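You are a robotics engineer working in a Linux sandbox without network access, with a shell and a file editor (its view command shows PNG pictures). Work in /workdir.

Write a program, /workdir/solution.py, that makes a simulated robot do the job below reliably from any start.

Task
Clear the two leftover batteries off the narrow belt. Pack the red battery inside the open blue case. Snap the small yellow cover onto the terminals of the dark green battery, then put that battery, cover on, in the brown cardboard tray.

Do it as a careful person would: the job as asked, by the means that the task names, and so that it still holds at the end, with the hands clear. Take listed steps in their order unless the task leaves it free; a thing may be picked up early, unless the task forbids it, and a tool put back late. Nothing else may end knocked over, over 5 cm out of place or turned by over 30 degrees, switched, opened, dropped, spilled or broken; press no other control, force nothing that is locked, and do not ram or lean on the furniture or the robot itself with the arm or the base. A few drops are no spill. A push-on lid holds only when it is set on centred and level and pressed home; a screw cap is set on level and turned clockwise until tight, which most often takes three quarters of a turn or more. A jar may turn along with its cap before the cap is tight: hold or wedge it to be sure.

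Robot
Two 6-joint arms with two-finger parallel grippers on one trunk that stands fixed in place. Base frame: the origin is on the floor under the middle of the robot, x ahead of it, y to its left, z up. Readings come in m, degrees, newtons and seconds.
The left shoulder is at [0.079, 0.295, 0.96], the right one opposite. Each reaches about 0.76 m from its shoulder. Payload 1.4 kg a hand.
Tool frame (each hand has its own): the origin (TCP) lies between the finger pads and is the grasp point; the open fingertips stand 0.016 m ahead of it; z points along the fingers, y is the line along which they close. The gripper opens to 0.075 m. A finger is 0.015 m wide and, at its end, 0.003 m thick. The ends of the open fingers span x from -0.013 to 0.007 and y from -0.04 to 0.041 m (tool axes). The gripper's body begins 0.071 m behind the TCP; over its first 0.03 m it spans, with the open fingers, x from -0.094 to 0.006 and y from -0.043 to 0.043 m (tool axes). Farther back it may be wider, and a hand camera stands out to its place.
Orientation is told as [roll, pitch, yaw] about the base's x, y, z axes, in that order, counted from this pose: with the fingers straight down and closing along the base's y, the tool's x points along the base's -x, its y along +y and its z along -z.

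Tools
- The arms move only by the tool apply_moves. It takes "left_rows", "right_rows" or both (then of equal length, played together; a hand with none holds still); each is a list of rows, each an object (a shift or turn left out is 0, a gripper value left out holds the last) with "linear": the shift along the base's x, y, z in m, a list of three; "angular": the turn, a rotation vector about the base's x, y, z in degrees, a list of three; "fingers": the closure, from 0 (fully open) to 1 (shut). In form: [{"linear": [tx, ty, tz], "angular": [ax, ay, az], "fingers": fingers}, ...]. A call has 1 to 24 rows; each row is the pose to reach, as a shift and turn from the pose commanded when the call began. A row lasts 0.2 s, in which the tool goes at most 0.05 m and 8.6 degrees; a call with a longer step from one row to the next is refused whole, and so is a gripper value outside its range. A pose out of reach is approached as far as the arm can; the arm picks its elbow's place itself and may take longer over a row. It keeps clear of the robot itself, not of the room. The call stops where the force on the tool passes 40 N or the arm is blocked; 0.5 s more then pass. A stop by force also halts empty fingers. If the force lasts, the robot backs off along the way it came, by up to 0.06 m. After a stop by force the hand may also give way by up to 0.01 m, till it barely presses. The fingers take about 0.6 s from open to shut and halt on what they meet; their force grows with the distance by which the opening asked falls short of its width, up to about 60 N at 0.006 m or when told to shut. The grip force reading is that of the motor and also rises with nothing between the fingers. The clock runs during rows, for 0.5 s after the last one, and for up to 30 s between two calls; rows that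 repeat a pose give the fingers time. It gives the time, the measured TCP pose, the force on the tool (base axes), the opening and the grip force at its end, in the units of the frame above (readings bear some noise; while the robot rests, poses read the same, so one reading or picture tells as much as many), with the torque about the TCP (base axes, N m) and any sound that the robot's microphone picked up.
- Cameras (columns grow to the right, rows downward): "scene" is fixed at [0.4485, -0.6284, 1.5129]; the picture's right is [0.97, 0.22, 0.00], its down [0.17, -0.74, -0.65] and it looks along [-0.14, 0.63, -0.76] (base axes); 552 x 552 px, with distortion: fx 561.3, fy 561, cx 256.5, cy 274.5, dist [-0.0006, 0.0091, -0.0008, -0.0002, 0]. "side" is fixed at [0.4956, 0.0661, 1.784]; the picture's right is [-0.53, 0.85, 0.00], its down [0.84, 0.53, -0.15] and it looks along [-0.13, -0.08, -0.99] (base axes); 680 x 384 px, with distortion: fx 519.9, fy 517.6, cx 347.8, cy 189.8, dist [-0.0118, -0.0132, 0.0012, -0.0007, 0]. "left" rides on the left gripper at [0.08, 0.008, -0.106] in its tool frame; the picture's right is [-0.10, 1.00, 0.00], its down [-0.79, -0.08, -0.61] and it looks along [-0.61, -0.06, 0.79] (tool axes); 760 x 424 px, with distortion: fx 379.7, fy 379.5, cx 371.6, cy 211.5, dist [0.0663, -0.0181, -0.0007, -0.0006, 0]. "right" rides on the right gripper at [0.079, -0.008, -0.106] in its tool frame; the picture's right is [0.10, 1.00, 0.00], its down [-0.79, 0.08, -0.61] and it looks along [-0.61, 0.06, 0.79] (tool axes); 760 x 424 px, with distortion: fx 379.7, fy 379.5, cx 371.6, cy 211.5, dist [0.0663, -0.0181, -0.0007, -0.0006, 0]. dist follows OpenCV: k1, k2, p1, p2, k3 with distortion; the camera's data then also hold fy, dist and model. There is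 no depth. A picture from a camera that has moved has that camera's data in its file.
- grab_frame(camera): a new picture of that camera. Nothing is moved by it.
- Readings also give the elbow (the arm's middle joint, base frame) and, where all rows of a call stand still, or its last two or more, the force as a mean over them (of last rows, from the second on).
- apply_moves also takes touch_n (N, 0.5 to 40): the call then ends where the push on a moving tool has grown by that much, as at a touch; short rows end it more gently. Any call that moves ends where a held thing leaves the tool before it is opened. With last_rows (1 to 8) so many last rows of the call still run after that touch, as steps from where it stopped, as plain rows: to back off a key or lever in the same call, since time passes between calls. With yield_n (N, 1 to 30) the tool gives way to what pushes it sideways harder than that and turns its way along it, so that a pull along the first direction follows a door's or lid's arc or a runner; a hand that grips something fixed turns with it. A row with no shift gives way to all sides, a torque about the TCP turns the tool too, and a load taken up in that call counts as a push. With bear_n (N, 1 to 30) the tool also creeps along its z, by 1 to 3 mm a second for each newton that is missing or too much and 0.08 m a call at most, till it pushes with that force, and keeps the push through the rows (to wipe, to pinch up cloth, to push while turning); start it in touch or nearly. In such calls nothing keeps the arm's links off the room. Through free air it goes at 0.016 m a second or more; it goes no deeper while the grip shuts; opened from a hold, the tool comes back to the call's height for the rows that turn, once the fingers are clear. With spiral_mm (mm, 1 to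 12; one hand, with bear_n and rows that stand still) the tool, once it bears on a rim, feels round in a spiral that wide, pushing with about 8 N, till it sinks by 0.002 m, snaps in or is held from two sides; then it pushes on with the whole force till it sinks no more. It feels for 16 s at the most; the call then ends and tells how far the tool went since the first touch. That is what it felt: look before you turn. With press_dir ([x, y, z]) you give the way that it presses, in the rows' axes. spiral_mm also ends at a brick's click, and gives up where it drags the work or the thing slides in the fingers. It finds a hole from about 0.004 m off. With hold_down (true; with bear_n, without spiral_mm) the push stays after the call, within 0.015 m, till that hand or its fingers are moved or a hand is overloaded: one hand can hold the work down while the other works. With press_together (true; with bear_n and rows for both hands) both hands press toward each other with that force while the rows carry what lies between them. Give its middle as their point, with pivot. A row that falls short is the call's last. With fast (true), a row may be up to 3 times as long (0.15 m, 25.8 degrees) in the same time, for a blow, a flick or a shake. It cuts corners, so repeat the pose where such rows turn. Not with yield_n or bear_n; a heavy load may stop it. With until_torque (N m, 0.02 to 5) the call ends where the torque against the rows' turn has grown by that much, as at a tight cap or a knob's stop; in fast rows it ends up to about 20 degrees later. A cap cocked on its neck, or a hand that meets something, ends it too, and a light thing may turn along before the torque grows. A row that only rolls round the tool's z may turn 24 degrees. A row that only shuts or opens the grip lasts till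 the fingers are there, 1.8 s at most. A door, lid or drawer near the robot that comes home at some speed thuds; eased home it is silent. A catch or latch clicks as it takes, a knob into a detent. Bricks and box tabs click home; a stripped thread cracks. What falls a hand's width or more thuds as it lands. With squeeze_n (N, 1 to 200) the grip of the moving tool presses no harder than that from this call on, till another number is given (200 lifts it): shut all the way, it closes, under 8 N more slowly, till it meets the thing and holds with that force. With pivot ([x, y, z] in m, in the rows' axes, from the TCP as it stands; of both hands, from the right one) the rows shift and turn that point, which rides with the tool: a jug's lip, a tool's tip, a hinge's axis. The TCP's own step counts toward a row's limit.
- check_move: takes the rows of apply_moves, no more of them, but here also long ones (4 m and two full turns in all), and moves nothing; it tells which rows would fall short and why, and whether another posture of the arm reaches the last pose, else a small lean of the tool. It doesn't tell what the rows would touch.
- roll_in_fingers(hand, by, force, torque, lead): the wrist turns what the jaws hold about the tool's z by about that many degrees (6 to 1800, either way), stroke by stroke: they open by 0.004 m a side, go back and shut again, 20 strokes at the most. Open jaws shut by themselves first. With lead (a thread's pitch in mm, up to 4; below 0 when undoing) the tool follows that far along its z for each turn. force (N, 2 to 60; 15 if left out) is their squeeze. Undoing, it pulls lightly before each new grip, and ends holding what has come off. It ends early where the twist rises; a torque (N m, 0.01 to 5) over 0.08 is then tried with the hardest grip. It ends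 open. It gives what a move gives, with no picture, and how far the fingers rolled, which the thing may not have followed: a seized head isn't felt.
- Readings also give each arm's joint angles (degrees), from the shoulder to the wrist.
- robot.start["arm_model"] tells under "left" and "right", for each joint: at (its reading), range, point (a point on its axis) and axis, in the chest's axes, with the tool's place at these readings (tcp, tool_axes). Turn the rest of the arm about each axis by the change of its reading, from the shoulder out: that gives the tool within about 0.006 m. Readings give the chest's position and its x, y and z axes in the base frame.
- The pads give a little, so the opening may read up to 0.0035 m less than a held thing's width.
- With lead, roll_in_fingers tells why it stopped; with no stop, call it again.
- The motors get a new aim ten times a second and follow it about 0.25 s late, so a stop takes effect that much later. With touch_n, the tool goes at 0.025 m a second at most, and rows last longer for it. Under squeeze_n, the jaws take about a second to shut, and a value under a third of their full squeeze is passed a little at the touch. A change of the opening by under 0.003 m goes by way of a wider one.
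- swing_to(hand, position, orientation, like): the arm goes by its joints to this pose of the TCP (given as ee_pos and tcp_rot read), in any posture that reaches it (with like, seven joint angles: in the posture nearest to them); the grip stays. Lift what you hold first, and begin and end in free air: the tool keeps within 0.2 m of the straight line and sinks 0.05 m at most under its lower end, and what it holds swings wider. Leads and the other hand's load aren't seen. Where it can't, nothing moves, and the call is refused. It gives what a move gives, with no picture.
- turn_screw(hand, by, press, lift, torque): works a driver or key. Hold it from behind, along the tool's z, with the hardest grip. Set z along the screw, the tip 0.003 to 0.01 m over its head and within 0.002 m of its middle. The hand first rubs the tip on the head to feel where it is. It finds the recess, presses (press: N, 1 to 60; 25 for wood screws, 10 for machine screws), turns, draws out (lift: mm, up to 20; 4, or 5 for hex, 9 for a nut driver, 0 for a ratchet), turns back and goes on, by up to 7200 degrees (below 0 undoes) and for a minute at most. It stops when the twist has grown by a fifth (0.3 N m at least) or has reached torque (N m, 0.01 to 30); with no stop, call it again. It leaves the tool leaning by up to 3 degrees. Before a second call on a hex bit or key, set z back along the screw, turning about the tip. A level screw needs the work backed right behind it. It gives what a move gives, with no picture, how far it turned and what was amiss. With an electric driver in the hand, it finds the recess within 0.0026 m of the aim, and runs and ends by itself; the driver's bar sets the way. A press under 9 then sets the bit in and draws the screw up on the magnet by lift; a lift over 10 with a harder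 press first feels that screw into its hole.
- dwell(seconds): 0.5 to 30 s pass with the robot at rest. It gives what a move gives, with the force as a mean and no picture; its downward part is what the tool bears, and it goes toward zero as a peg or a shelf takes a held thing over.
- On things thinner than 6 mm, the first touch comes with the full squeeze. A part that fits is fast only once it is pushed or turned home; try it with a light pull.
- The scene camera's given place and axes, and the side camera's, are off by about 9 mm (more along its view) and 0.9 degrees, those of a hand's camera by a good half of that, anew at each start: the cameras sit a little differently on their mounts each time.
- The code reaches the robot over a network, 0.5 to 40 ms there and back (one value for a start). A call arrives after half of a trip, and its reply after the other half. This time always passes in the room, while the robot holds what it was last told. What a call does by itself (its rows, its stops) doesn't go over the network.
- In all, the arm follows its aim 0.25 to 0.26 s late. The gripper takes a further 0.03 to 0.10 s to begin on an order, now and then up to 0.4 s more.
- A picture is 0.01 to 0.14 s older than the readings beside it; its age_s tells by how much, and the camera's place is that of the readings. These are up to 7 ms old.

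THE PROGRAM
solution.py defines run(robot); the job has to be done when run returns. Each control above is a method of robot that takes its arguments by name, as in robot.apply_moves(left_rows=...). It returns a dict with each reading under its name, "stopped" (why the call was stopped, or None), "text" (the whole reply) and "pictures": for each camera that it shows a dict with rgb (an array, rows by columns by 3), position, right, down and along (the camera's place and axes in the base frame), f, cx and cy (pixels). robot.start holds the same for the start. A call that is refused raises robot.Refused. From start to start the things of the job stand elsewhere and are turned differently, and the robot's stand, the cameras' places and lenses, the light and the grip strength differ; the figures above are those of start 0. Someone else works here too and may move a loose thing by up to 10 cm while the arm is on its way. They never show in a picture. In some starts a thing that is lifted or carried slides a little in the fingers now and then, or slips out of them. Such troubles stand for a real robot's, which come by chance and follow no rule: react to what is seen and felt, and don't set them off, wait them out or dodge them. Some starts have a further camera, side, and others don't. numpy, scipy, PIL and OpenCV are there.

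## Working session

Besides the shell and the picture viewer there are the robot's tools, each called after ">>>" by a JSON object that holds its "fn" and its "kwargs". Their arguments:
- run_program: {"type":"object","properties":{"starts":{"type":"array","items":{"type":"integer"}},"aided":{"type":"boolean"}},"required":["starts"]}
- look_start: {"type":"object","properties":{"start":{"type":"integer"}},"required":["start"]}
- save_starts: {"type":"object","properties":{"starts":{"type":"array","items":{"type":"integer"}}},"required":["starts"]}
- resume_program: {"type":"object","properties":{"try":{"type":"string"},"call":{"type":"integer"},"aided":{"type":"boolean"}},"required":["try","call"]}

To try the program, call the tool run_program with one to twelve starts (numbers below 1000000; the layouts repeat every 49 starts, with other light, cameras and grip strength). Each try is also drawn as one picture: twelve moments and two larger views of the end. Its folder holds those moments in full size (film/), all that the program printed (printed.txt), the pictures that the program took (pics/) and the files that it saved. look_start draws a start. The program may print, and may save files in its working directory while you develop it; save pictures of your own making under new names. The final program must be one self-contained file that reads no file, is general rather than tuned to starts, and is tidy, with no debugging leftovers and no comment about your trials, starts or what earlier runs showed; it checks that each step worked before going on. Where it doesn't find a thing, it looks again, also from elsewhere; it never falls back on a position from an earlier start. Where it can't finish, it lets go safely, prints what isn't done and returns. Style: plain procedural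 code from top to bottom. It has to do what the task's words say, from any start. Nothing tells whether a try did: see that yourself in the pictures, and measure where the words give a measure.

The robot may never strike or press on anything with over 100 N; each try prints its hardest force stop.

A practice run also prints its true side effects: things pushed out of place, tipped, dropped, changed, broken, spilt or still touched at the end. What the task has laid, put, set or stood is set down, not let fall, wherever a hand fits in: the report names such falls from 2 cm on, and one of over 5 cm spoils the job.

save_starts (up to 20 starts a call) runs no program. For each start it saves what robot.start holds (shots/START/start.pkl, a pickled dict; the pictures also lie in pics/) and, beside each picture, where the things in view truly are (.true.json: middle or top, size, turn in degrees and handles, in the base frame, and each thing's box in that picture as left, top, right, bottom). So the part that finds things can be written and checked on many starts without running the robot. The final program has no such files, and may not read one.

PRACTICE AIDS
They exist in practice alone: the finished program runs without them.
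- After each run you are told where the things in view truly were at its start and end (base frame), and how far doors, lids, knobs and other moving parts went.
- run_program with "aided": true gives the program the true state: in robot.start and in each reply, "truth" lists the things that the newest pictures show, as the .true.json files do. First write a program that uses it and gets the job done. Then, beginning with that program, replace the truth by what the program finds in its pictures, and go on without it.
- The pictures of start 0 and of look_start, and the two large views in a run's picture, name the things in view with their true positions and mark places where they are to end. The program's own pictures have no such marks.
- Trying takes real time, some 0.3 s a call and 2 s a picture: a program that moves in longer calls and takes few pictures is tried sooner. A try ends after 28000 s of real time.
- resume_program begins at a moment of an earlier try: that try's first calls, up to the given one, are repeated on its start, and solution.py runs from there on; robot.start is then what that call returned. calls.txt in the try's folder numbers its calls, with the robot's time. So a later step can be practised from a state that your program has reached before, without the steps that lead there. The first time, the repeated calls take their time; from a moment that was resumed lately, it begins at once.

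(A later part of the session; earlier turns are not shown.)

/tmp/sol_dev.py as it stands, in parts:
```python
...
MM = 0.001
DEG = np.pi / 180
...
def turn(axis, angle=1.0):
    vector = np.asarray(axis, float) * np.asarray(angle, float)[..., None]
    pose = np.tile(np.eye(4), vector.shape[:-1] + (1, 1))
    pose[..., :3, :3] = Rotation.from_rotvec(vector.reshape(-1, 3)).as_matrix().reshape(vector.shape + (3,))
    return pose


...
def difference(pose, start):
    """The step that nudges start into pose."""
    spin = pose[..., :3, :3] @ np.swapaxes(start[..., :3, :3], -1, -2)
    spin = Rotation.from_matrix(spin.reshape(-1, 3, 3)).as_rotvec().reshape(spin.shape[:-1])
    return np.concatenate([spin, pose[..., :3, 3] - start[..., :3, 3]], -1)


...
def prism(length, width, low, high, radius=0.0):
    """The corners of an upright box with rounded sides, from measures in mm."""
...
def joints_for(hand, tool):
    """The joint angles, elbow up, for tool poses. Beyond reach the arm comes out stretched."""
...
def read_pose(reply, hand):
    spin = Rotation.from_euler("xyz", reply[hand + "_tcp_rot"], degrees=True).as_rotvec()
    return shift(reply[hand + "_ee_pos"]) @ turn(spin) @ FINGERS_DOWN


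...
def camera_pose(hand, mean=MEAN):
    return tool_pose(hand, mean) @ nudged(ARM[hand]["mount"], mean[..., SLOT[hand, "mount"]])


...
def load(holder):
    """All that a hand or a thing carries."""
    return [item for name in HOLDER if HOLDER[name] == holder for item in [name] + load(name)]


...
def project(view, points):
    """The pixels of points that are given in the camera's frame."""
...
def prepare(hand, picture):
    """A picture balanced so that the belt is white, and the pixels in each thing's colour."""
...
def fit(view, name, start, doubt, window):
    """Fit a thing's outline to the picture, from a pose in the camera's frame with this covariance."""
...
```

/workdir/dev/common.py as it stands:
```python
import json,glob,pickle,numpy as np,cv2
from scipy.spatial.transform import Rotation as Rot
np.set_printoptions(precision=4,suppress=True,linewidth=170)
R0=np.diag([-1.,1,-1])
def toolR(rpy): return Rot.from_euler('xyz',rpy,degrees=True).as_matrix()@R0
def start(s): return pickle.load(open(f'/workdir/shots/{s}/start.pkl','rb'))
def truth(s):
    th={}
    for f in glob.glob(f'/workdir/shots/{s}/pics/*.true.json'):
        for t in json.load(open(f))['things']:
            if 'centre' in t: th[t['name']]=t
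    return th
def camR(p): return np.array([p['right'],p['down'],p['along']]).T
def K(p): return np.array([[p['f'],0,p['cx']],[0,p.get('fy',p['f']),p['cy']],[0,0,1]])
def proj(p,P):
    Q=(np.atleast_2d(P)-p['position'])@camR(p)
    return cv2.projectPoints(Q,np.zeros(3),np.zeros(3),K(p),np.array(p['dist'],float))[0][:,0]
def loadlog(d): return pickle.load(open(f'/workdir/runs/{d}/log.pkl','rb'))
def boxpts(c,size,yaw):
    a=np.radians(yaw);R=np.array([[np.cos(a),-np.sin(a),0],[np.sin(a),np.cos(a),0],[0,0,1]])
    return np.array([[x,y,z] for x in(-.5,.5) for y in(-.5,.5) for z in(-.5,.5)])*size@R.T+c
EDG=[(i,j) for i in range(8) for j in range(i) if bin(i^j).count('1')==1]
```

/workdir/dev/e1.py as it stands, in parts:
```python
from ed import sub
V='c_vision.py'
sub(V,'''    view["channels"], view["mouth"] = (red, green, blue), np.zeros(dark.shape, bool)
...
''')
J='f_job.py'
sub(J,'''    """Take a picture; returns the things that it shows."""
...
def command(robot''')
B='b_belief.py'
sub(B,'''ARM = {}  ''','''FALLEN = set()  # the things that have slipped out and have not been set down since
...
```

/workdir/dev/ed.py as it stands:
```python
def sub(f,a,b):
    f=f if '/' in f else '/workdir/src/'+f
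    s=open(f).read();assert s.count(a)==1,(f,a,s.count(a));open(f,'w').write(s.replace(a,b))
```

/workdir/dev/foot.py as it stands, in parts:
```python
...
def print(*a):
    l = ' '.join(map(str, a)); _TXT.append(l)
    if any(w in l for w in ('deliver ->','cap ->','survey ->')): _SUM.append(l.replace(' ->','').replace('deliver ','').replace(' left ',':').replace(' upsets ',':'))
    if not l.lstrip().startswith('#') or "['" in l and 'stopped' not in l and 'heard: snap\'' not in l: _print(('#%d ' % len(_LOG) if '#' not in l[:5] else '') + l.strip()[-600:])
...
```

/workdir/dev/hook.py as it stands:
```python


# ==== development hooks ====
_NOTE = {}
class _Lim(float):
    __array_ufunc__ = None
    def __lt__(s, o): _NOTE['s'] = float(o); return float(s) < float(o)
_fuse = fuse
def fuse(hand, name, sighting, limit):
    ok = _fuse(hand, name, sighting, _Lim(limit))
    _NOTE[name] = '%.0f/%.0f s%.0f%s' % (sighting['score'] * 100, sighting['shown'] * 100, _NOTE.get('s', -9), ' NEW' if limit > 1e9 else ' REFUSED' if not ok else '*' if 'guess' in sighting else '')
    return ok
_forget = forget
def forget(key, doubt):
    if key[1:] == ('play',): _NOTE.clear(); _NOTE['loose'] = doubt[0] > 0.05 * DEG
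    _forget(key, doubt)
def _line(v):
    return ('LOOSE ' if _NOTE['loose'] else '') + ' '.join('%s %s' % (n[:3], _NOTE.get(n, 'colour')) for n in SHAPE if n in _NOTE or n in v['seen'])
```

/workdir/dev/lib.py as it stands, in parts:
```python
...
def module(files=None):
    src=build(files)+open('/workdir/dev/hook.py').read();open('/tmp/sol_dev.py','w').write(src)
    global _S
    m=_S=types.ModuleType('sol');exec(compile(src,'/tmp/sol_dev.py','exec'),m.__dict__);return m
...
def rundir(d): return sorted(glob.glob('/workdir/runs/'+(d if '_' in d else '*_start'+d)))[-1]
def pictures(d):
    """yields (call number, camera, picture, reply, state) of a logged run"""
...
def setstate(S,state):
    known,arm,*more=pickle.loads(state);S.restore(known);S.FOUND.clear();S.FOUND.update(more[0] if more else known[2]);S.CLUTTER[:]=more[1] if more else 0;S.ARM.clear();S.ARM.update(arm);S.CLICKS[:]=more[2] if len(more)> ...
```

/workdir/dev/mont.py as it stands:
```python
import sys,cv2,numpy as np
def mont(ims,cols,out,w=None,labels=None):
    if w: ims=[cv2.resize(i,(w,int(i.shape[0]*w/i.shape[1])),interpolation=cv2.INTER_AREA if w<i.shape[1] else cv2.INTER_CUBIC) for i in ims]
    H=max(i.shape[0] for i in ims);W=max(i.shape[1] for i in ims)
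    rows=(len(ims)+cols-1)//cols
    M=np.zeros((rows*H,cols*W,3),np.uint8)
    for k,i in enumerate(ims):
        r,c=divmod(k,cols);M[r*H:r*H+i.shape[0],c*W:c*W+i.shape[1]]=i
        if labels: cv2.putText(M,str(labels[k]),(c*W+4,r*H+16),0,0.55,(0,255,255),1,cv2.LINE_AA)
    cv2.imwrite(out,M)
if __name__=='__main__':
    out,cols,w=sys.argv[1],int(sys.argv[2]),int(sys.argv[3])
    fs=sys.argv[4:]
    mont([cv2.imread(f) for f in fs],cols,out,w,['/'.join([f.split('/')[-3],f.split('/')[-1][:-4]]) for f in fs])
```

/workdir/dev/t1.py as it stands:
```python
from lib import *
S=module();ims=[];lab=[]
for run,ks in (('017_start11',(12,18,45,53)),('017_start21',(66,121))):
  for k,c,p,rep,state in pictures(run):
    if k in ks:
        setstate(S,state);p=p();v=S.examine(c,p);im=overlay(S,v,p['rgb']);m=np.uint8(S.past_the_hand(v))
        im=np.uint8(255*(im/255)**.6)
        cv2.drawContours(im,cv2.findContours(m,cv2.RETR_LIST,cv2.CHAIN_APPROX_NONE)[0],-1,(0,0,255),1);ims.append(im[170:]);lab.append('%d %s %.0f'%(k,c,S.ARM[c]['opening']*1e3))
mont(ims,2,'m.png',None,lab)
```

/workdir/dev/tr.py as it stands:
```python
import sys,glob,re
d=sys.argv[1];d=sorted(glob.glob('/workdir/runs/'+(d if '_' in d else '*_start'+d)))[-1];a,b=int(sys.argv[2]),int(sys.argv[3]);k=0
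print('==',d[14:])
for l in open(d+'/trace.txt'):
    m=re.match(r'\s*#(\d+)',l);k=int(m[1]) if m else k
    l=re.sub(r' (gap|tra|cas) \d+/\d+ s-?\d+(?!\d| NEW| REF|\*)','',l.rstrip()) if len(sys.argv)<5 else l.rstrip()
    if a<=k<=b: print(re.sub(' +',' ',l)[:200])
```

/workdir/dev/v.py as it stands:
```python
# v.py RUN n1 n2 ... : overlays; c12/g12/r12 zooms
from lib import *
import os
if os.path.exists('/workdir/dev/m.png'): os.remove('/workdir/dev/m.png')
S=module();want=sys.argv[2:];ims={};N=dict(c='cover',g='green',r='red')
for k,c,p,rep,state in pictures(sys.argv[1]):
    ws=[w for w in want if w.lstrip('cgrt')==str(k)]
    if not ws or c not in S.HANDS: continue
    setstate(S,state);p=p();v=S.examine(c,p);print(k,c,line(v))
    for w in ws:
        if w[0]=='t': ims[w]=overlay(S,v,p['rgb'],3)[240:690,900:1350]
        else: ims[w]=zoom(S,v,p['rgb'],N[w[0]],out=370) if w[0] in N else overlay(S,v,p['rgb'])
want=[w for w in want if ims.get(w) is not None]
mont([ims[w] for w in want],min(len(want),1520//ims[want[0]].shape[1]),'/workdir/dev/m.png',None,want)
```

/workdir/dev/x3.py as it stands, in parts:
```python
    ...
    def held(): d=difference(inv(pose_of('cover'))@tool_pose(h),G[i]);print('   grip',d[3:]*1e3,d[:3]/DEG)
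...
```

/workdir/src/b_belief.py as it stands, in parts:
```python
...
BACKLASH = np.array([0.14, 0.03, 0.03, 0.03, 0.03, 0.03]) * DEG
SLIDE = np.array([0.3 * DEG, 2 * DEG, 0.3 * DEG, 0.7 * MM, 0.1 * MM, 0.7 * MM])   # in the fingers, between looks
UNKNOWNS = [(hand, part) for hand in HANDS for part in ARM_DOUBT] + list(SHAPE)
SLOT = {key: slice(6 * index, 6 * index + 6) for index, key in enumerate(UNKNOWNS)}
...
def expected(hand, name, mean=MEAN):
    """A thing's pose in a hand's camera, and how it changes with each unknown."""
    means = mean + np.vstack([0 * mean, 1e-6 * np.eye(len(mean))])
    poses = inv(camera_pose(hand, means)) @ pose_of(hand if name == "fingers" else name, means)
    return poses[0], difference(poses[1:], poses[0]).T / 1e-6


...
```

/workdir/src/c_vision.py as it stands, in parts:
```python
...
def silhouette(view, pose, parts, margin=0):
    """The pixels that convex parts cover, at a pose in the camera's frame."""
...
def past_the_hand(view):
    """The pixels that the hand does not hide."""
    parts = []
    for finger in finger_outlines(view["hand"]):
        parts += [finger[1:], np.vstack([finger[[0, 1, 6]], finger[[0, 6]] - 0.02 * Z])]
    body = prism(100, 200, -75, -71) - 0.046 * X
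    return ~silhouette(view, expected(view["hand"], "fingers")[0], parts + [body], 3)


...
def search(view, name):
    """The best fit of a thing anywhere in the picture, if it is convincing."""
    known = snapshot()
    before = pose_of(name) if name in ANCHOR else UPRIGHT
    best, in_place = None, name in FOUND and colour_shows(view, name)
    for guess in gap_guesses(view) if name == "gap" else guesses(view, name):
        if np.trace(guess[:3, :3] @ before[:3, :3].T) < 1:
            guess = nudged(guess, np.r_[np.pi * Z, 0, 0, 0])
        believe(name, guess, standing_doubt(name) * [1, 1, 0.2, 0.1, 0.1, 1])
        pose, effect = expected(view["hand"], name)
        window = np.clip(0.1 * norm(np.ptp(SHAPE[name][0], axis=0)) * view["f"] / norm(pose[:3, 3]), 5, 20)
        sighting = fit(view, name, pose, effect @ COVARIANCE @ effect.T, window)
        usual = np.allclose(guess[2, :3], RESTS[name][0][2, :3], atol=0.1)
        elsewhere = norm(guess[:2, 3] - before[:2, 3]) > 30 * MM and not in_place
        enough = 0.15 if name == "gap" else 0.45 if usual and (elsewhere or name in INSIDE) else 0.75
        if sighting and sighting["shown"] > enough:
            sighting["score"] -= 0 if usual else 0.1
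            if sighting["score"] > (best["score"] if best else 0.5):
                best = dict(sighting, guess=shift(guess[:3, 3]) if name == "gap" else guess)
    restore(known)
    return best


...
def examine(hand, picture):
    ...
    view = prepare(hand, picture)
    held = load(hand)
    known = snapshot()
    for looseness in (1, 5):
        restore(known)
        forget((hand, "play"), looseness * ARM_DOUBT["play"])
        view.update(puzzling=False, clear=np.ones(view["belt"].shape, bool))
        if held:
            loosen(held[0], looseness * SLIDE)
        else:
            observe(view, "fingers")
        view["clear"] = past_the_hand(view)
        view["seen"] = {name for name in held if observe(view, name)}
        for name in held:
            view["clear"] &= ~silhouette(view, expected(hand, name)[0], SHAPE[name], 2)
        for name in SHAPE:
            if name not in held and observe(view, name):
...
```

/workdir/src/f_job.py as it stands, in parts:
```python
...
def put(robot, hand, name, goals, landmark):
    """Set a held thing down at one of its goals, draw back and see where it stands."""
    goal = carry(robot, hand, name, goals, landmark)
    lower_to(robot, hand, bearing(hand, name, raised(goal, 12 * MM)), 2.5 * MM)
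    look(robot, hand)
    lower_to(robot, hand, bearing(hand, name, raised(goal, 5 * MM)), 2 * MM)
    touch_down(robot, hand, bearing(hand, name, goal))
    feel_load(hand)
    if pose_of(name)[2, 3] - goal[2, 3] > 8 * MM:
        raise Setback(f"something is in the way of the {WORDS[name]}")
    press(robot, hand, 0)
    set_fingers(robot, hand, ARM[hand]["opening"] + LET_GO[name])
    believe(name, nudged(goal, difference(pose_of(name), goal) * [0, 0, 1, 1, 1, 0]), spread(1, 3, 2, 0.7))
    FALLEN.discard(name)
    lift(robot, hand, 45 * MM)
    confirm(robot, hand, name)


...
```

View /workdir/dev/m.png

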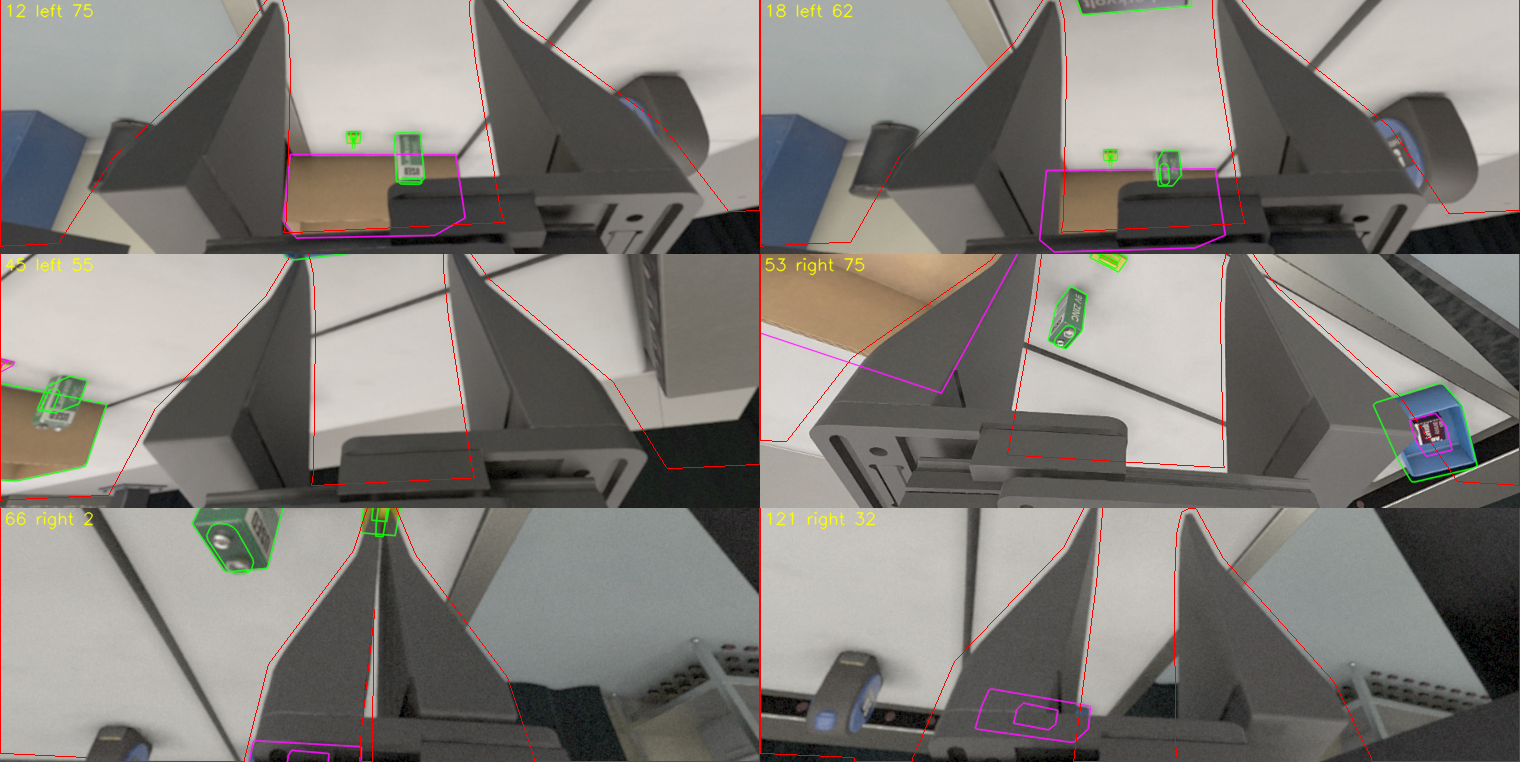

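```bash
cd /workdir/dev; export OMP_NUM_THREADS=1; python3 - <<'E'
from ed import sub
V='c_vision.py'
sub(V,'''    body = prism(100, 200, -75, -71) - 0.046 * X
    return ~silhouette(view, expected(view["hand"], "fingers")[0], parts + [body], 3)
''','''    parts += [prism(100, 200, -75, -71) - 46 * MM * X, prism(100, 110, -75, -55) - 43 * MM * X]
    return ~silhouette(view, expected(view["hand"], "fingers")[0], parts, 3)
''')
sub(V,'''(best["score"] if best else 0.5):''','''(best["score"] if best else 0.7 if in_place else 0.5):''')
sub(V,'looseness * SLIDE)','looseness * SLIDE[held[0]])')
sub('b_belief.py','''SLIDE = np.array([0.3 * DEG, 2 * DEG, 0.3 * DEG, 0.7 * MM, 0.1 * MM, 0.7 * MM])   # in the fingers, between looks
''','''# How far a thing may shift in the fingers between two looks.
SLIDE = {name: np.r_[np.array([0.3, 2, 0.3]) * DEG, np.array([0.7, 0.1, out]) * MM]
         for name, out in [("cover", 0.7), ("green", 2), ("red", 1.5)]}
''')
sub('f_job.py','goal[2, 3] > 8 * MM:','goal[2, 3] > 16 * MM:')
E
python3 t1.py; python3 mk.py hook.py foot.py;  python3 v.py 017_start11 18;python3 v.py 017_start16 t197 t200; cp m.png /tmp/a.png; python3 t1.py; python3 - <<'E'
import cv2,numpy as np
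a,b=cv2.imread('/tmp/a.png'),cv2.imread('m.png')[:254];w=max(a.shape[1],b.shape[1]);P=lambda x:np.pad(x,((0,0),(0,w-x.shape[1]),(0,0)))
cv2.imwrite('m.png',np.vstack([P(a),P(b)]))
E
```

```text
1432 lines
unused ['_N']
18 left red 54/100 s0
197 right cas 59/66 s0 gap 81/52 s0 gre 86/47 s1 cov colour red 81/45 s0
200 right LOOSE tra 96/42 s1 gap 100/23 s1 gre 91/62 s3 cov colour
```

View /workdir/dev/m.png

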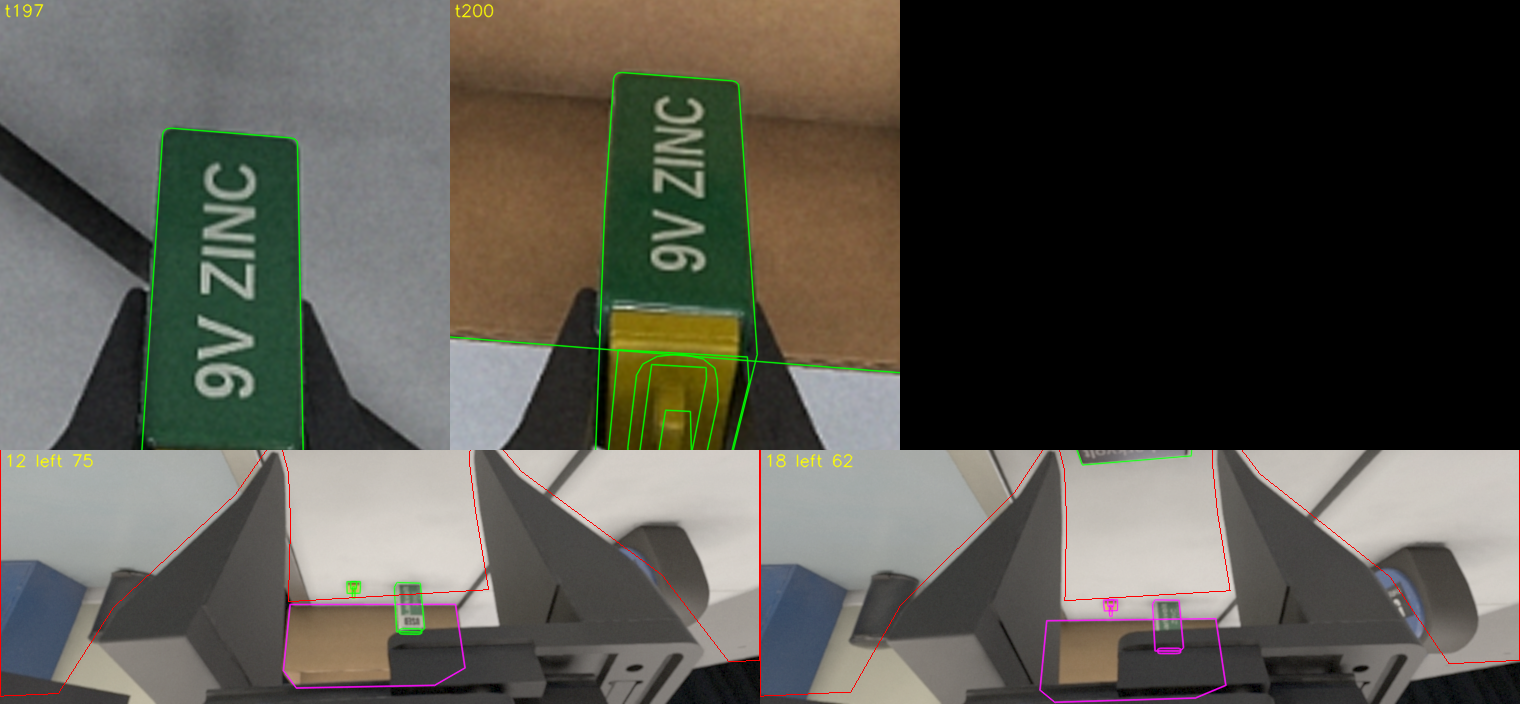

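>>> {"fn": "run_program", "kwargs": {"starts": [22,23,24,25,27,28,29,30]}}

```text
start 22: the program ran to its end; ended at 169 s after 134 calls; force stops 0; side effects: none; picture: runs/018_start22/film.png
truly, at the start (base frame, m): block battery middle [0.418, 0.189, 0.744], turned 69.0 degrees; blue battery case top [0.438, 0.357, 0.739], turned 27.0 degrees; used battery middle [0.447, 0.056, 0.759], turned -56.0 degrees; shipping tray top [0.462, -0.228, 0.739], turned -91.0 degrees; terminal cover middle [0.42, -0.05, 0.741], turned -90.0 degrees; battery case middle [0.438, 0.357, 0.749], turned 27.0 degrees; shipping tray middle [0.462, -0.228, 0.77], turned -91.0 degrees
truly, at the end (base frame, m): block battery middle [0.436, 0.358, 0.748], turned -62.0 degrees; blue battery case top [0.438, 0.357, 0.738], turned 27.0 degrees; used battery middle [0.461, -0.227, 0.763], turned -178.0 degrees; shipping tray top [0.462, -0.228, 0.739], turned -91.0 degrees; terminal cover middle [0.461, -0.227, 0.791], turned -178.0 degrees; battery case middle [0.438, 0.357, 0.748], turned 27.0 degrees; shipping tray middle [0.462, -0.228, 0.77], turned -91.0 degrees
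truly, parts that move: infeed mode selector turns from -35 (shut) to 35 (open) degrees: -35 at the start, -35 to -35 on the way, -35 at the end; infeed start button slides from 0 (shut) to 3 (open) mm: -0 at the start, -0 to -0 on the way, -0 at the end; infeed emergency stop slides from 0 (shut) to 6 (open) mm: 0 at the start, 0 to 0 on the way, 0 at the end; infeed main switch turns from 0 (shut) to 90 (open) degrees: 90 at the start, 90 to 90 on the way, 90 at the end
#10 survey:0 #47 red:2 #97 cap:1 #133 green:0 | calls 134 pics 28 cpu 18

start 23: the program ran to its end; ended at 145 s after 118 calls; force stops 0; side effects: none; picture: runs/018_start23/film.png
truly, at the start (base frame, m): block battery middle [0.449, 0.221, 0.744], turned 164.0 degrees; blue battery case top [0.443, 0.323, 0.738], turned -161.0 degrees; used battery middle [0.399, 0.05, 0.759], turned 44.0 degrees; shipping tray top [0.456, -0.314, 0.739], turned -86.0 degrees; terminal cover middle [0.42, -0.1, 0.741], turned -90.0 degrees; battery case middle [0.443, 0.323, 0.748], turned -161.0 degrees; shipping tray middle [0.456, -0.314, 0.77], turned -86.0 degrees; tape measure middle [0.65, 0.184, 0.768], turned -90.0 degrees
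truly, at the end (base frame, m): block battery middle [0.441, 0.326, 0.748], turned 112.0 degrees; blue battery case top [0.443, 0.323, 0.738], turned -161.0 degrees; used battery middle [0.457, -0.32, 0.763], turned -84.0 degrees; shipping tray top [0.456, -0.314, 0.739], turned -86.0 degrees; terminal cover middle [0.457, -0.32, 0.791], turned 95.0 degrees; shipping tray middle [0.456, -0.314, 0.77], turned -86.0 degrees; battery case middle [0.443, 0.323, 0.748], turned -161.0 degrees
truly, parts that move: infeed mode selector turns from -35 (shut) to 35 (open) degrees: -35 at the start, -35 to -35 on the way, -35 at the end; infeed start button slides from 0 (shut) to 3 (open) mm: -0 at the start, -0 to -0 on the way, -0 at the end; infeed emergency stop slides from 0 (shut) to 6 (open) mm: 0 at the start, 0 to 0 on the way, 0 at the end; infeed main switch turns from 0 (shut) to 90 (open) degrees: 90 at the start, 90 to 90 on the way, 90 at the end
#10 survey:0 #39 red:2 #90 cap:1 #117 green:0 | calls 118 pics 26 cpu 16

start 24: the program ran to its end; ended at 208 s after 173 calls; force stops 0; side effects: none; picture: runs/018_start24/film.png
truly, at the start (base frame, m): block battery middle [0.46, 0.071, 0.744], turned -62.0 degrees; blue battery case top [0.46, 0.249, 0.739], turned -68.0 degrees; used battery middle [0.509, -0.004, 0.759], turned 137.0 degrees; shipping tray top [0.53, -0.327, 0.739], turned -87.0 degrees; terminal cover middle [0.47, -0.1, 0.741], turned -90.0 degrees; battery case middle [0.46, 0.249, 0.749], turned -68.0 degrees; shipping tray middle [0.53, -0.327, 0.77], turned -87.0 degrees
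truly, at the end (base frame, m): block battery middle [0.462, 0.249, 0.748], turned 28.0 degrees; blue battery case top [0.46, 0.249, 0.739], turned -68.0 degrees; used battery middle [0.538, -0.327, 0.763], turned -169.0 degrees; shipping tray top [0.53, -0.327, 0.739], turned -87.0 degrees; battery case middle [0.46, 0.249, 0.749], turned -68.0 degrees; terminal cover middle [0.538, -0.327, 0.791], turned 10.0 degrees; shipping tray middle [0.53, -0.327, 0.77], turned -87.0 degrees
truly, parts that move: infeed mode selector turns from -35 (shut) to 35 (open) degrees: -35 at the start, -35 to -35 on the way, -35 at the end; infeed start button slides from 0 (shut) to 3 (open) mm: -0 at the start, -0 to -0 on the way, -0 at the end; infeed emergency stop slides from 0 (shut) to 6 (open) mm: 0 at the start, 0 to 0 on the way, 0 at the end; infeed main switch turns from 0 (shut) to 90 (open) degrees: 90 at the start, 90 to 90 on the way, 90 at the end
#12 Setback: the red battery is not where it was
#10 survey:0 #49 red:2 #104 cap:1 #136 green:1 #172 green:0 | calls 173 pics 35 cpu 24

start 25: the program ran to its end; ended at 257 s after 208 calls; force stops 0; side effects: none; picture: runs/018_start25/film.png
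truly, at the start (base frame, m): block battery middle [0.571, 0.167, 0.744], turned -56.0 degrees; blue battery case top [0.552, 0.349, 0.738], turned 171.0 degrees; used battery middle [0.502, -0.092, 0.759], turned -80.0 degrees; shipping tray top [0.543, -0.297, 0.74], turned -80.0 degrees; terminal cover middle [0.52, -0.05, 0.741], turned -90.0 degrees; battery case middle [0.552, 0.349, 0.748], turned 171.0 degrees; shipping tray middle [0.543, -0.297, 0.771], turned -80.0 degrees
truly, at the end (base frame, m): block battery middle [0.554, 0.352, 0.748], turned 88.0 degrees; blue battery case top [0.552, 0.349, 0.738], turned 171.0 degrees; used battery middle [0.543, -0.296, 0.764], turned -179.0 degrees; shipping tray top [0.543, -0.297, 0.74], turned -80.0 degrees; terminal cover middle [0.543, -0.296, 0.791], turned -178.0 degrees; shipping tray middle [0.543, -0.297, 0.771], turned -80.0 degrees; battery case middle [0.552, 0.349, 0.748], turned 171.0 degrees
truly, parts that move: infeed mode selector turns from -35 (shut) to 35 (open) degrees: -35 at the start, -35 to -35 on the way, -35 at the end; infeed start button slides from 0 (shut) to 3 (open) mm: -0 at the start, -0 to -0 on the way, -0 at the end; infeed emergency stop slides from 0 (shut) to 6 (open) mm: 0 at the start, 0 to 0 on the way, 0 at the end; infeed main switch turns from 0 (shut) to 90 (open) degrees: 90 at the start, 90 to 90 on the way, 90 at the end
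#12 Setback: the red battery is not where it was
#97 Setback: the left hand reaches no place for the cover
#10 survey:0 #47 red:2 #174 cap:1 #207 green:0 | calls 208 pics 40 cpu 24

start 27: the program ran to its end; ended at 155 s after 125 calls; force stops 0; side effects: none; picture: runs/018_start27/film.png
truly, at the start (base frame, m): block battery middle [0.442, 0.135, 0.744], turned 95.0 degrees; blue battery case top [0.459, 0.239, 0.738], turned 89.0 degrees; used battery middle [0.554, -0.118, 0.759], turned 143.0 degrees; shipping tray top [0.507, -0.354, 0.74], turned -159.0 degrees; terminal cover middle [0.47, -0.15, 0.741], turned -90.0 degrees; shipping tray middle [0.507, -0.354, 0.771], turned -159.0 degrees; battery case middle [0.459, 0.239, 0.748], turned 89.0 degrees; tape measure middle [0.7, -0.149, 0.768], turned -90.0 degrees
truly, at the end (base frame, m): block battery middle [0.459, 0.239, 0.748], turned -178.0 degrees; blue battery case top [0.459, 0.239, 0.738], turned 89.0 degrees; used battery middle [0.506, -0.354, 0.764], turned -160.0 degrees; shipping tray top [0.507, -0.354, 0.74], turned -159.0 degrees; terminal cover middle [0.506, -0.354, 0.791], turned -162.0 degrees; shipping tray middle [0.507, -0.354, 0.771], turned -159.0 degrees; battery case middle [0.459, 0.239, 0.748], turned 89.0 degrees
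truly, parts that move: infeed mode selector turns from -35 (shut) to 35 (open) degrees: -35 at the start, -35 to -35 on the way, -35 at the end; infeed start button slides from 0 (shut) to 3 (open) mm: -0 at the start, -0 to -0 on the way, -0 at the end; infeed emergency stop slides from 0 (shut) to 6 (open) mm: 0 at the start, 0 to 0 on the way, 0 at the end; infeed main switch turns from 0 (shut) to 90 (open) degrees: 90 at the start, 90 to 90 on the way, 90 at the end
#10 survey:0 #41 red:2 #92 cap:1 #124 green:0 | calls 125 pics 26 cpu 16

start 28: the program ran to its end; ended at 222 s after 192 calls; force stops 0; side effects: none; picture: runs/018_start28/film.png
truly, at the start (base frame, m): block battery middle [0.593, 0.119, 0.744], turned -137.0 degrees; blue battery case top [0.524, 0.277, 0.739], turned 149.0 degrees; used battery middle [0.485, -0.018, 0.759], turned 65.0 degrees; shipping tray top [0.57, -0.361, 0.74], turned 106.0 degrees; terminal cover middle [0.52, -0.15, 0.741], turned -90.0 degrees; battery case middle [0.524, 0.277, 0.749], turned 149.0 degrees
truly, at the end (base frame, m): block battery middle [0.512, 0.285, 0.748], turned -36.0 degrees; blue battery case top [0.524, 0.277, 0.739], turned 149.0 degrees; used battery middle [0.568, -0.361, 0.764], turned 8.0 degrees; shipping tray top [0.57, -0.361, 0.739], turned 106.0 degrees; terminal cover middle [0.568, -0.361, 0.791], turned -172.0 degrees; battery case middle [0.525, 0.277, 0.749], turned 149.0 degrees; shipping tray middle [0.57, -0.361, 0.77], turned 106.0 degrees
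truly, parts that move: infeed mode selector turns from -35 (shut) to 35 (open) degrees: -35 at the start, -35 to -35 on the way, -35 at the end; infeed start button slides from 0 (shut) to 3 (open) mm: -0 at the start, -0 to -0 on the way, -0 at the end; infeed emergency stop slides from 0 (shut) to 6 (open) mm: 0 at the start, 0 to 0 on the way, 0 at the end; infeed main switch turns from 0 (shut) to 90 (open) degrees: 90 at the start, 90 to 90 on the way, 90 at the end
#82 Setback: the right arm cannot reach that far
#10 survey:0 #43 red:2 #156 cap:1 #191 green:0 | calls 192 pics 34 cpu 20

start 29: the program ran to its end; ended at 196 s after 162 calls; force stops 0; side effects: none; picture: runs/018_start29/film.png
truly, at the start (base frame, m): block battery middle [0.541, 0.229, 0.744], turned 150.0 degrees; blue battery case top [0.533, 0.338, 0.738], turned 143.0 degrees; used battery middle [0.536, -0.042, 0.759], turned 123.0 degrees; shipping tray top [0.514, -0.326, 0.74], turned 64.0 degrees; terminal cover middle [0.47, -0.05, 0.741], turned -90.0 degrees; shipping tray middle [0.514, -0.326, 0.771], turned 64.0 degrees; battery case middle [0.533, 0.338, 0.748], turned 143.0 degrees
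truly, at the end (base frame, m): block battery middle [0.532, 0.338, 0.748], turned -133.0 degrees; blue battery case top [0.533, 0.338, 0.738], turned 143.0 degrees; used battery middle [0.518, -0.32, 0.764], turned -122.0 degrees; shipping tray top [0.514, -0.326, 0.74], turned 64.0 degrees; terminal cover middle [0.518, -0.32, 0.791], turned 58.0 degrees; shipping tray middle [0.514, -0.326, 0.771], turned 64.0 degrees; battery case middle [0.533, 0.338, 0.748], turned 143.0 degrees
truly, parts that move: infeed mode selector turns from -35 (shut) to 35 (open) degrees: -35 at the start, -35 to -35 on the way, -35 at the end; infeed start button slides from 0 (shut) to 3 (open) mm: -0 at the start, -0 to -0 on the way, -0 at the end
#10 survey:0 #43 red:2 #100 cap:1 #129 green:1 #161 green:0 | calls 162 pics 33 cpu 21

start 30: the program ran to its end; ended at 169 s after 132 calls; force stops 0; side effects: none; picture: runs/018_start30/film.png
truly, at the start (base frame, m): block battery middle [0.505, 0.16, 0.744], turned 8.0 degrees; blue battery case top [0.595, 0.246, 0.738], turned 9.0 degrees; used battery middle [0.525, -0.029, 0.759], turned -78.0 degrees; shipping tray top [0.575, -0.304, 0.739], turned 179.0 degrees; terminal cover middle [0.52, -0.15, 0.741], turned -90.0 degrees; shipping tray middle [0.575, -0.304, 0.77], turned 179.0 degrees
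truly, at the end (base frame, m): block battery middle [0.58, 0.241, 0.748], turned -85.0 degrees; blue battery case top [0.595, 0.246, 0.738], turned 9.0 degrees; used battery middle [0.544, -0.327, 0.763], turned 85.0 degrees; shipping tray top [0.575, -0.304, 0.739], turned 179.0 degrees; terminal cover middle [0.544, -0.327, 0.791], turned -92.0 degrees; shipping tray middle [0.575, -0.304, 0.77], turned 179.0 degrees; battery case middle [0.595, 0.246, 0.748], turned 9.0 degrees
truly, parts that move: infeed mode selector turns from -35 (shut) to 35 (open) degrees: -35 at the start, -35 to -35 on the way, -35 at the end; infeed start button slides from 0 (shut) to 3 (open) mm: -0 at the start, -0 to -0 on the way, -0 at the end; infeed emergency stop slides from 0 (shut) to 6 (open) mm: 0 at the start, 0 to 0 on the way, 0 at the end; infeed main switch turns from 0 (shut) to 90 (open) degrees: 90 at the start, 90 to 90 on the way, 90 at the end
#12 Setback: the red battery is not where it was
#10 survey:0 #50 red:2 #97 cap:1 #131 green:0 | calls 132 pics 27 cpu 19
```

```bash
cd /workdir/dev; export OMP_NUM_THREADS=1; sed -i 's/prism(100, 110, -75, -55)/prism(100, 110, -75, -61)/' ../src/c_vision.py; python3 tr.py 018_start25 47 101 | grep -v lower_to;  python3 tr.py 018_start28 43 88| grep -v lower_to; cat > t1.py <<'E'
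from lib import *
S=module();np.set_printoptions(precision=1)
for run,ks,h in (('018_start25',range(72,98,3),'left'),('018_start28',range(70,84,2),'right')):
    st,L=pickle.load(open(rundir(run)+'/log.pkl','rb'))
    for k in ks:
        n,kw,r,aim=L[k-1]
        if n=='apply_moves': print(k,np.degrees(S.joints_for(h,S.read_pose(r,h))),np.degrees(aim[h])[2].round(1))
print([j['range'] for j in st['arm_model']['left']['joints']] if 'joints' in st['arm_model']['left'] else st['arm_model']['left'].keys(), st['left_joint angles'],np.degrees(S.joints_for('left',S.read_pose(st,'left'))))
E
python3 t1.py
```

```text
== 018_start25
 #47 l [ 0.1 -1.6 -0.1] red 90/100 s1
#47 deliver -> red left 2
#47 best_grip -> cover 3.6 left w3 (0.525 -0.043 0.757 h-90 t40)
 #50 l [ 0.2 2.4 -1. ] gre 58/100 s5 cov 88/100 s4
#50 best_grip -> cover 3.0 left w3 (0.524 -0.045 0.757 h-90 t40)
 #53 l [ 0.1 -0.4 0.4] gre 68/49 s1 cov 85/100 s5
 #56 l [ 0.1 0.5 -0.2] gre 77/33 s0 cov 80/100 s2
#68 touch_down -> [-2.5 0.2 -0.1] tilt 0.8 lag 1.8 Fz 3.8
#70 grasp -> opening 1.7
 #72 l [0.1 0.2 0.2] gre 82/53 s1 cov 79/52 s3
#72 best_goal -> (0.505 -0.088 0.804 h-80 t39)
 #74 l [-0.2 0.5 -1.1] gre 88/45 s3 cov 46/59 s10
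#74 best_goal -> (0.505 -0.087 0.804 h-80 t38)
 #79 l [ 0.4 0.2 -0.6] LOOSE gre 86/69 s0 cov 51/65 s0
 #82 l [0.4 0.4 0.4] gre 93/72 s2 cov 53/59 s2
#90 touch_down -> [ 1. -0.8 1.5] tilt 1.5 lag 1.7 Fz 4.0
 #95 l [-0.8 -0.4 -0.1] LOOSE gre 90/58 s0 cov 59/61 s4
#95 best_goal -> (0.505 -0.092 0.801 h-82 t33)
 #97 l [0.5 0.2 0.2] gre 91/41 s0 cov 63/62 s0
Setback: the left hand reaches no place for the cover
 #100 l [-0.4 0.1 -0.6] gre 91/28 s0 cov 69/61 s1
#100 best_goal -> (0.597 0.150 0.756 h-7 t30)
== 018_start28
 #43 l [ 0.2 -0.5 -0. ] red 61/72 s0
#43 deliver -> red left 2
#43 best_grip -> cover 2.3 right w3 (0.533 -0.145 0.757 h90 t15)
 #46 r [-1.7 -0.3 -0.6] gre 74/100 s6 cov 92/100 s5
#46 best_grip -> cover 1.9 right w3 (0.534 -0.145 0.757 h90 t15)
 #50 r [ 0.6 0.1 -0.2] cov 94/100 s4
 #54 r [0.1 0.1 0.5] cov 95/82 s-0
#67 touch_down -> [-0.9 -0.7 0.4] tilt 1.0 lag 1.5 Fz 3.8
#69 grasp -> opening 1.8
 #71 r [-0.5 -0.1 -0.4] cov 86/51 s2
#71 best_goal -> (0.497 -0.014 0.804 h66 t14)
 #73 r [-0.4 -2.8 0.3] gre 94/85 s5 cov 87/51 s1
#73 best_goal -> (0.497 -0.015 0.804 h66 t14)
 #81 r [-0.6 -1.5 0.2] gre 91/84 s11 cov 79/46 s1
Setback: the right arm cannot reach that far
 #87 r [1.8 0.2 0.1] gre 94/100 s6 cov 87/52 s0
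#87 best_goal -> (0.531 -0.150 0.760 h6 t13)
75 [-36.6  60.4 -38.9 -51.9 -26.5 -40.8] -38.7
78 [-36.6  61.6 -38.4 -52.7 -26.6 -40.7] -38.9
81 [-36.9  62.3 -38.5 -53.5 -25.9 -40.5] -38.9
84 [-36.8  63.3 -38.5 -53.9 -26.7 -40.7] -38.9
87 [-36.8  63.7 -38.9 -54.1 -26.6 -40.6] -38.9
90 [-36.7  63.7 -38.7 -54.4 -26.6 -40.7] -38.7
93 [-36.9  63.2 -37.8 -55.6 -26.6 -40.4] -36.6
96 [-37.6  66.2 -54.2 -39.8 -24.  -43.5] -41.2
70 [ 17.   63.6 -37.6 -24.4  14.3  70.8] -35.2
72 [ 32.1  66.5 -54.7 -17.2   7.6  31.4] -37.6
74 [ 32.2  67.6 -57.2 -18.2   7.8  31. ] -57.3
76 [ 32.5  68.3 -57.7 -16.4   7.8  30.5] -57.3
78 [ 32.2  68.9 -57.9 -17.    8.1  30.9] -57.3
80 [ 32.   69.5 -57.9 -16.9   8.2  31. ] -57.3
82 [ 32.   69.8 -58.8 -17.    8.1  31. ] -57.3
dict_keys(['at', 'range', 'point', 'axis', 'slides', 'tcp', 'tool_axes']) [-30.6, 5.6, 0.0, 95.5, 78.6, 90.5, -30.4] [ 30.5   5.5   5.6 -11.5   0.5 -30.4]
```

```bash
cd /workdir/dev; export OMP_NUM_THREADS=1; python3 v.py 018_start25 c56 c72 c74 c79 c82 c95 c97 c100
```

```text
56 left tra 69/44 s1 gap 97/39 s0 gre 77/33 s0 cov 80/100 s2
72 left tra 66/54 s1 gap 94/39 s0 gre 82/53 s1 cov 79/52 s3
74 left tra 73/77 s4 gre 88/45 s3 cov 46/59 s10
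79 left LOOSE tra 69/69 s0 gap 100/21 s0 gre 86/69 s0 cov 51/65 s0
82 left tra 67/68 s1 gap 100/23 s0 gre 93/72 s2 cov 53/59 s2
95 left LOOSE tra 71/75 s0 gap 100/21 s0 gre 90/58 s0 cov 59/61 s4
97 left tra 75/76 s0 gap 100/20 s0 gre 91/41 s0 cov 63/62 s0
100 left tra 78/79 s1 gre 91/28 s0 cov 69/61 s1
```

View /workdir/dev/m.png

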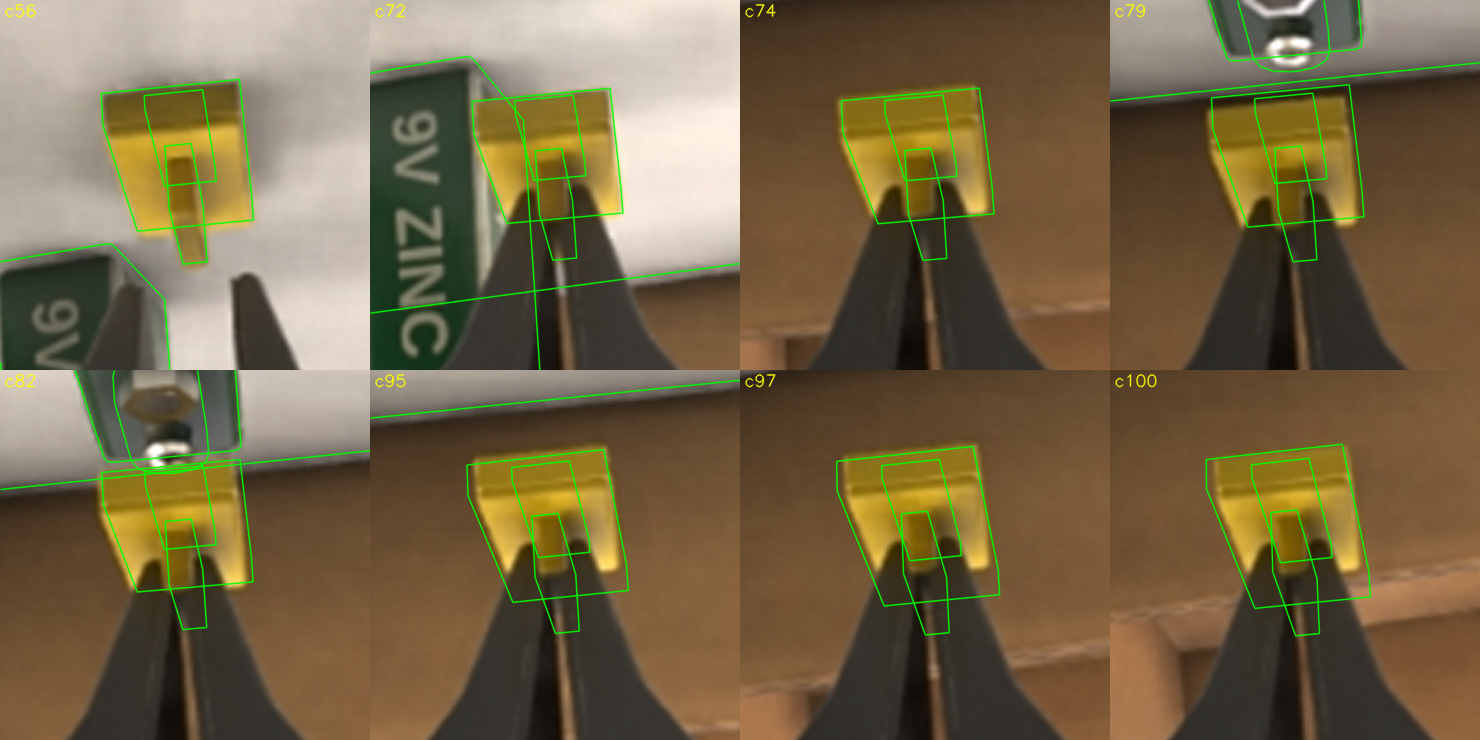

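```bash
cd /workdir/dev; export OMP_NUM_THREADS=1; cat > t4.py <<'E'
from lib import *
S=module();np.set_printoptions(precision=2)
for run in sys.argv[1:]:
    out=[]
    for k,c,p,rep,state in pictures(run):
        setstate(S,state);p=p();v=S.prepare(c,p);v['clear']=np.ones(v['belt'].shape,bool);v['camera']=S.camera_pose(c);v['patches']=[]
        pose=S.expected(c,'fingers')[0]
        J=np.array([S.difference(S.turn(a,1e-6)@pose,pose)/1e-6 for a in (S.X,S.Y)]).T
        s=S.fit(v,'fingers',pose,J@J.T*np.radians(1)**2,6)
        if s:
            d=S.project(v,s['pose'][:3,3])-S.project(v,pose[:3,3]);out.append('%d%s(%.1f %.1f m%.0f a%.0f)'%(k,'h' if S.load(c) else '',*d,s['score']*10,p.get('age_s',0)*100))
    print(run,*out)
E
python3 t4.py 018_start25 017_start21 018_start22; python3 - <<'E'
import pickle
st,L=pickle.load(open('/workdir/runs/018_start25/log.pkl','rb'))
for k in (74,79,82): print({a:b for a,b in L[k-1][2]['pictures']['left'].items()})
E
```

```text
018_start25 3(0.0 0.2 m9 a4) 5(-0.0 0.1 m9 a4) 8(-0.6 0.7 m8 a4) 10(-0.0 -0.0 m9 a4) 12(-0.0 0.1 m8 a2) 17(0.0 -0.0 m9 a3) 19(-0.0 0.0 m8 a3) 24(0.0 0.1 m9 a2) 27(0.0 0.1 m8 a3) 31h(0.0 0.2 m7 a4) 33h(-0.1 0.4 m1 a4) 36h(-0.2 0.6 m2 a2) 47(0.1 0.0 m2 a5) 50(-0.1 0.2 m4 a4) 53(-0.1 -0.1 m5 a5) 56(-0.1 -0.0 m6 a4) 72h(-0.1 0.2 m4 a4) 74h(-0.1 0.3 m5 a4) 79h(-0.1 0.4 m5 a4) 82h(-0.1 0.4 m5 a2) 95h(-0.1 0.4 m5 a4) 97h(-0.1 0.4 m5 a4) 100h(-0.1 0.1 m5 a3) 102h(-0.1 -0.2 m6 a4) 107h(-0.1 -0.1 m6 a3) 116(0.1 -0.2 m7 a5) 124(-0.1 -0.4 m6 a5) 126(-0.1 -0.2 m7 a4) 142h(-0.1 -0.2 m6 a3) 144h(-0.1 0.5 m7 a4) 147h(-0.2 0.6 m7 a4) 157h(-0.2 0.6 m7 a4) 174(0.1 0.6 m6 a5) 177(-0.0 0.1 m8 a5) 181(-0.2 -0.1 m8 a4) 185(-0.1 -0.1 m8 a5) 189h(-0.2 0.1 m6 a4) 191h(-0.2 0.1 m8 a3) 194h(-0.1 0.0 m6 a4) 207(-0.1 -0.1 m8 a5)
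017_start21 3(0.0 0.0 m9 a10) 5(0.0 0.0 m10 a10) 8(-0.0 -0.0 m8 a9) 10(0.0 0.0 m9 a7) 12(0.0 0.1 m9 a8) 16(0.0 0.0 m9 a7) 20(0.0 0.1 m9 a9) 24h(0.0 0.3 m7 a10) 27h(-0.3 0.3 m0 a10) 30h(-0.0 0.6 m1 a7) 40(-0.0 0.1 m0 a8) 43(-0.0 -0.1 m7 a9) 47(0.0 -0.2 m9 a10) 52(0.0 -0.3 m9 a8) 66h(0.0 -0.5 m6 a7) 68h(0.0 -0.4 m6 a9) 71h(0.0 -0.3 m6 a8) 74h(0.0 -0.3 m6 a9) 92h(-0.0 -0.3 m6 a10) 94h(0.0 -0.3 m6 a11) 99h(0.1 -0.4 m6 a8) 102h(-0.0 -0.4 m6 a9) 121(-0.1 0.3 m8 a9) 123(-0.1 0.3 m8 a7) 125(-0.1 0.2 m9 a10) 130(-0.0 0.2 m9 a10) 134h(-0.2 -0.5 m8 a9) 137h(-0.1 -0.4 m8 a9) 140h(0.2 0.1 m3 a10) 149(-0.0 -0.5 m7 a9)
018_start22 3(-0.0 -0.0 m9 a3) 5(-0.0 0.0 m9 a2) 8(0.0 -0.0 m9 a5) 10(0.0 -0.0 m9 a4) 12(-0.0 0.0 m5 a5) 16(0.0 0.0 m6 a4) 22(0.0 -0.0 m7 a4) 26h(0.0 0.1 m6 a5) 28h(0.0 0.2 m7 a5) 30h(0.0 0.3 m8 a4) 34h(-0.0 0.4 m7 a3) 47(0.0 0.2 m9 a4) 49(-0.0 0.2 m6 a5) 53(-0.1 0.2 m7 a4) 57(-0.1 0.2 m7 a4) 70h(0.1 -0.2 m5 a2) 72h(0.0 -0.2 m8 a3) 77h(-0.0 -0.2 m8 a3) 81h(0.0 -0.2 m8 a4) 97(0.1 0.0 m9 a2) 100(-0.0 0.1 m8 a3) 102(-0.0 0.1 m7 a2) 108(-0.1 0.1 m7 a4) 112(-0.0 0.1 m8 a4) 116h(-0.1 0.1 m5 a4) 118h(-0.1 0.1 m7 a2) 121h(-0.0 0.3 m4 a2) 133(-0.0 -0.3 m8 a2)
{'position': array([0.4964, 0.0379, 0.8739]), 'right': array([0.9949, 0.0376, 0.0935]), 'down': array([-0.0826, -0.2279,  0.9702]), 'along': array([ 0.0577, -0.973 , -0.2235]), 'f': 379.7, 'cx': 371.6, 'cy': 211.5, 'fy': 379.5, 'dist': array([ 0.0663, -0.0181, -0.0007, -0.0006,  0.    ]), 'model': 'radial', 'age_s': 0.038}
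{'position': array([0.497 , 0.0382, 0.8559]), 'right': array([0.9957, 0.0274, 0.0877]), 'down': array([-0.0788, -0.2355,  0.9687]), 'along': array([ 0.0472, -0.9715, -0.2324]), 'f': 379.7, 'cx': 371.6, 'cy': 211.5, 'fy': 379.5, 'dist': array([ 0.0663, -0.0181, -0.0007, -0.0006,  0.    ]), 'model': 'radial', 'age_s': 0.045}
{'position': array([0.4967, 0.0358, 0.8506]), 'right': array([0.995 , 0.0328, 0.0941]), 'down': array([-0.0835, -0.2417,  0.9667]), 'along': array([ 0.0544, -0.9698, -0.2378]), 'f': 379.7, 'cx': 371.6, 'cy': 211.5, 'fy': 379.5, 'dist': array([ 0.0663, -0.0181, -0.0007, -0.0006,  0.    ]), 'model': 'radial', 'age_s': 0.025}
```

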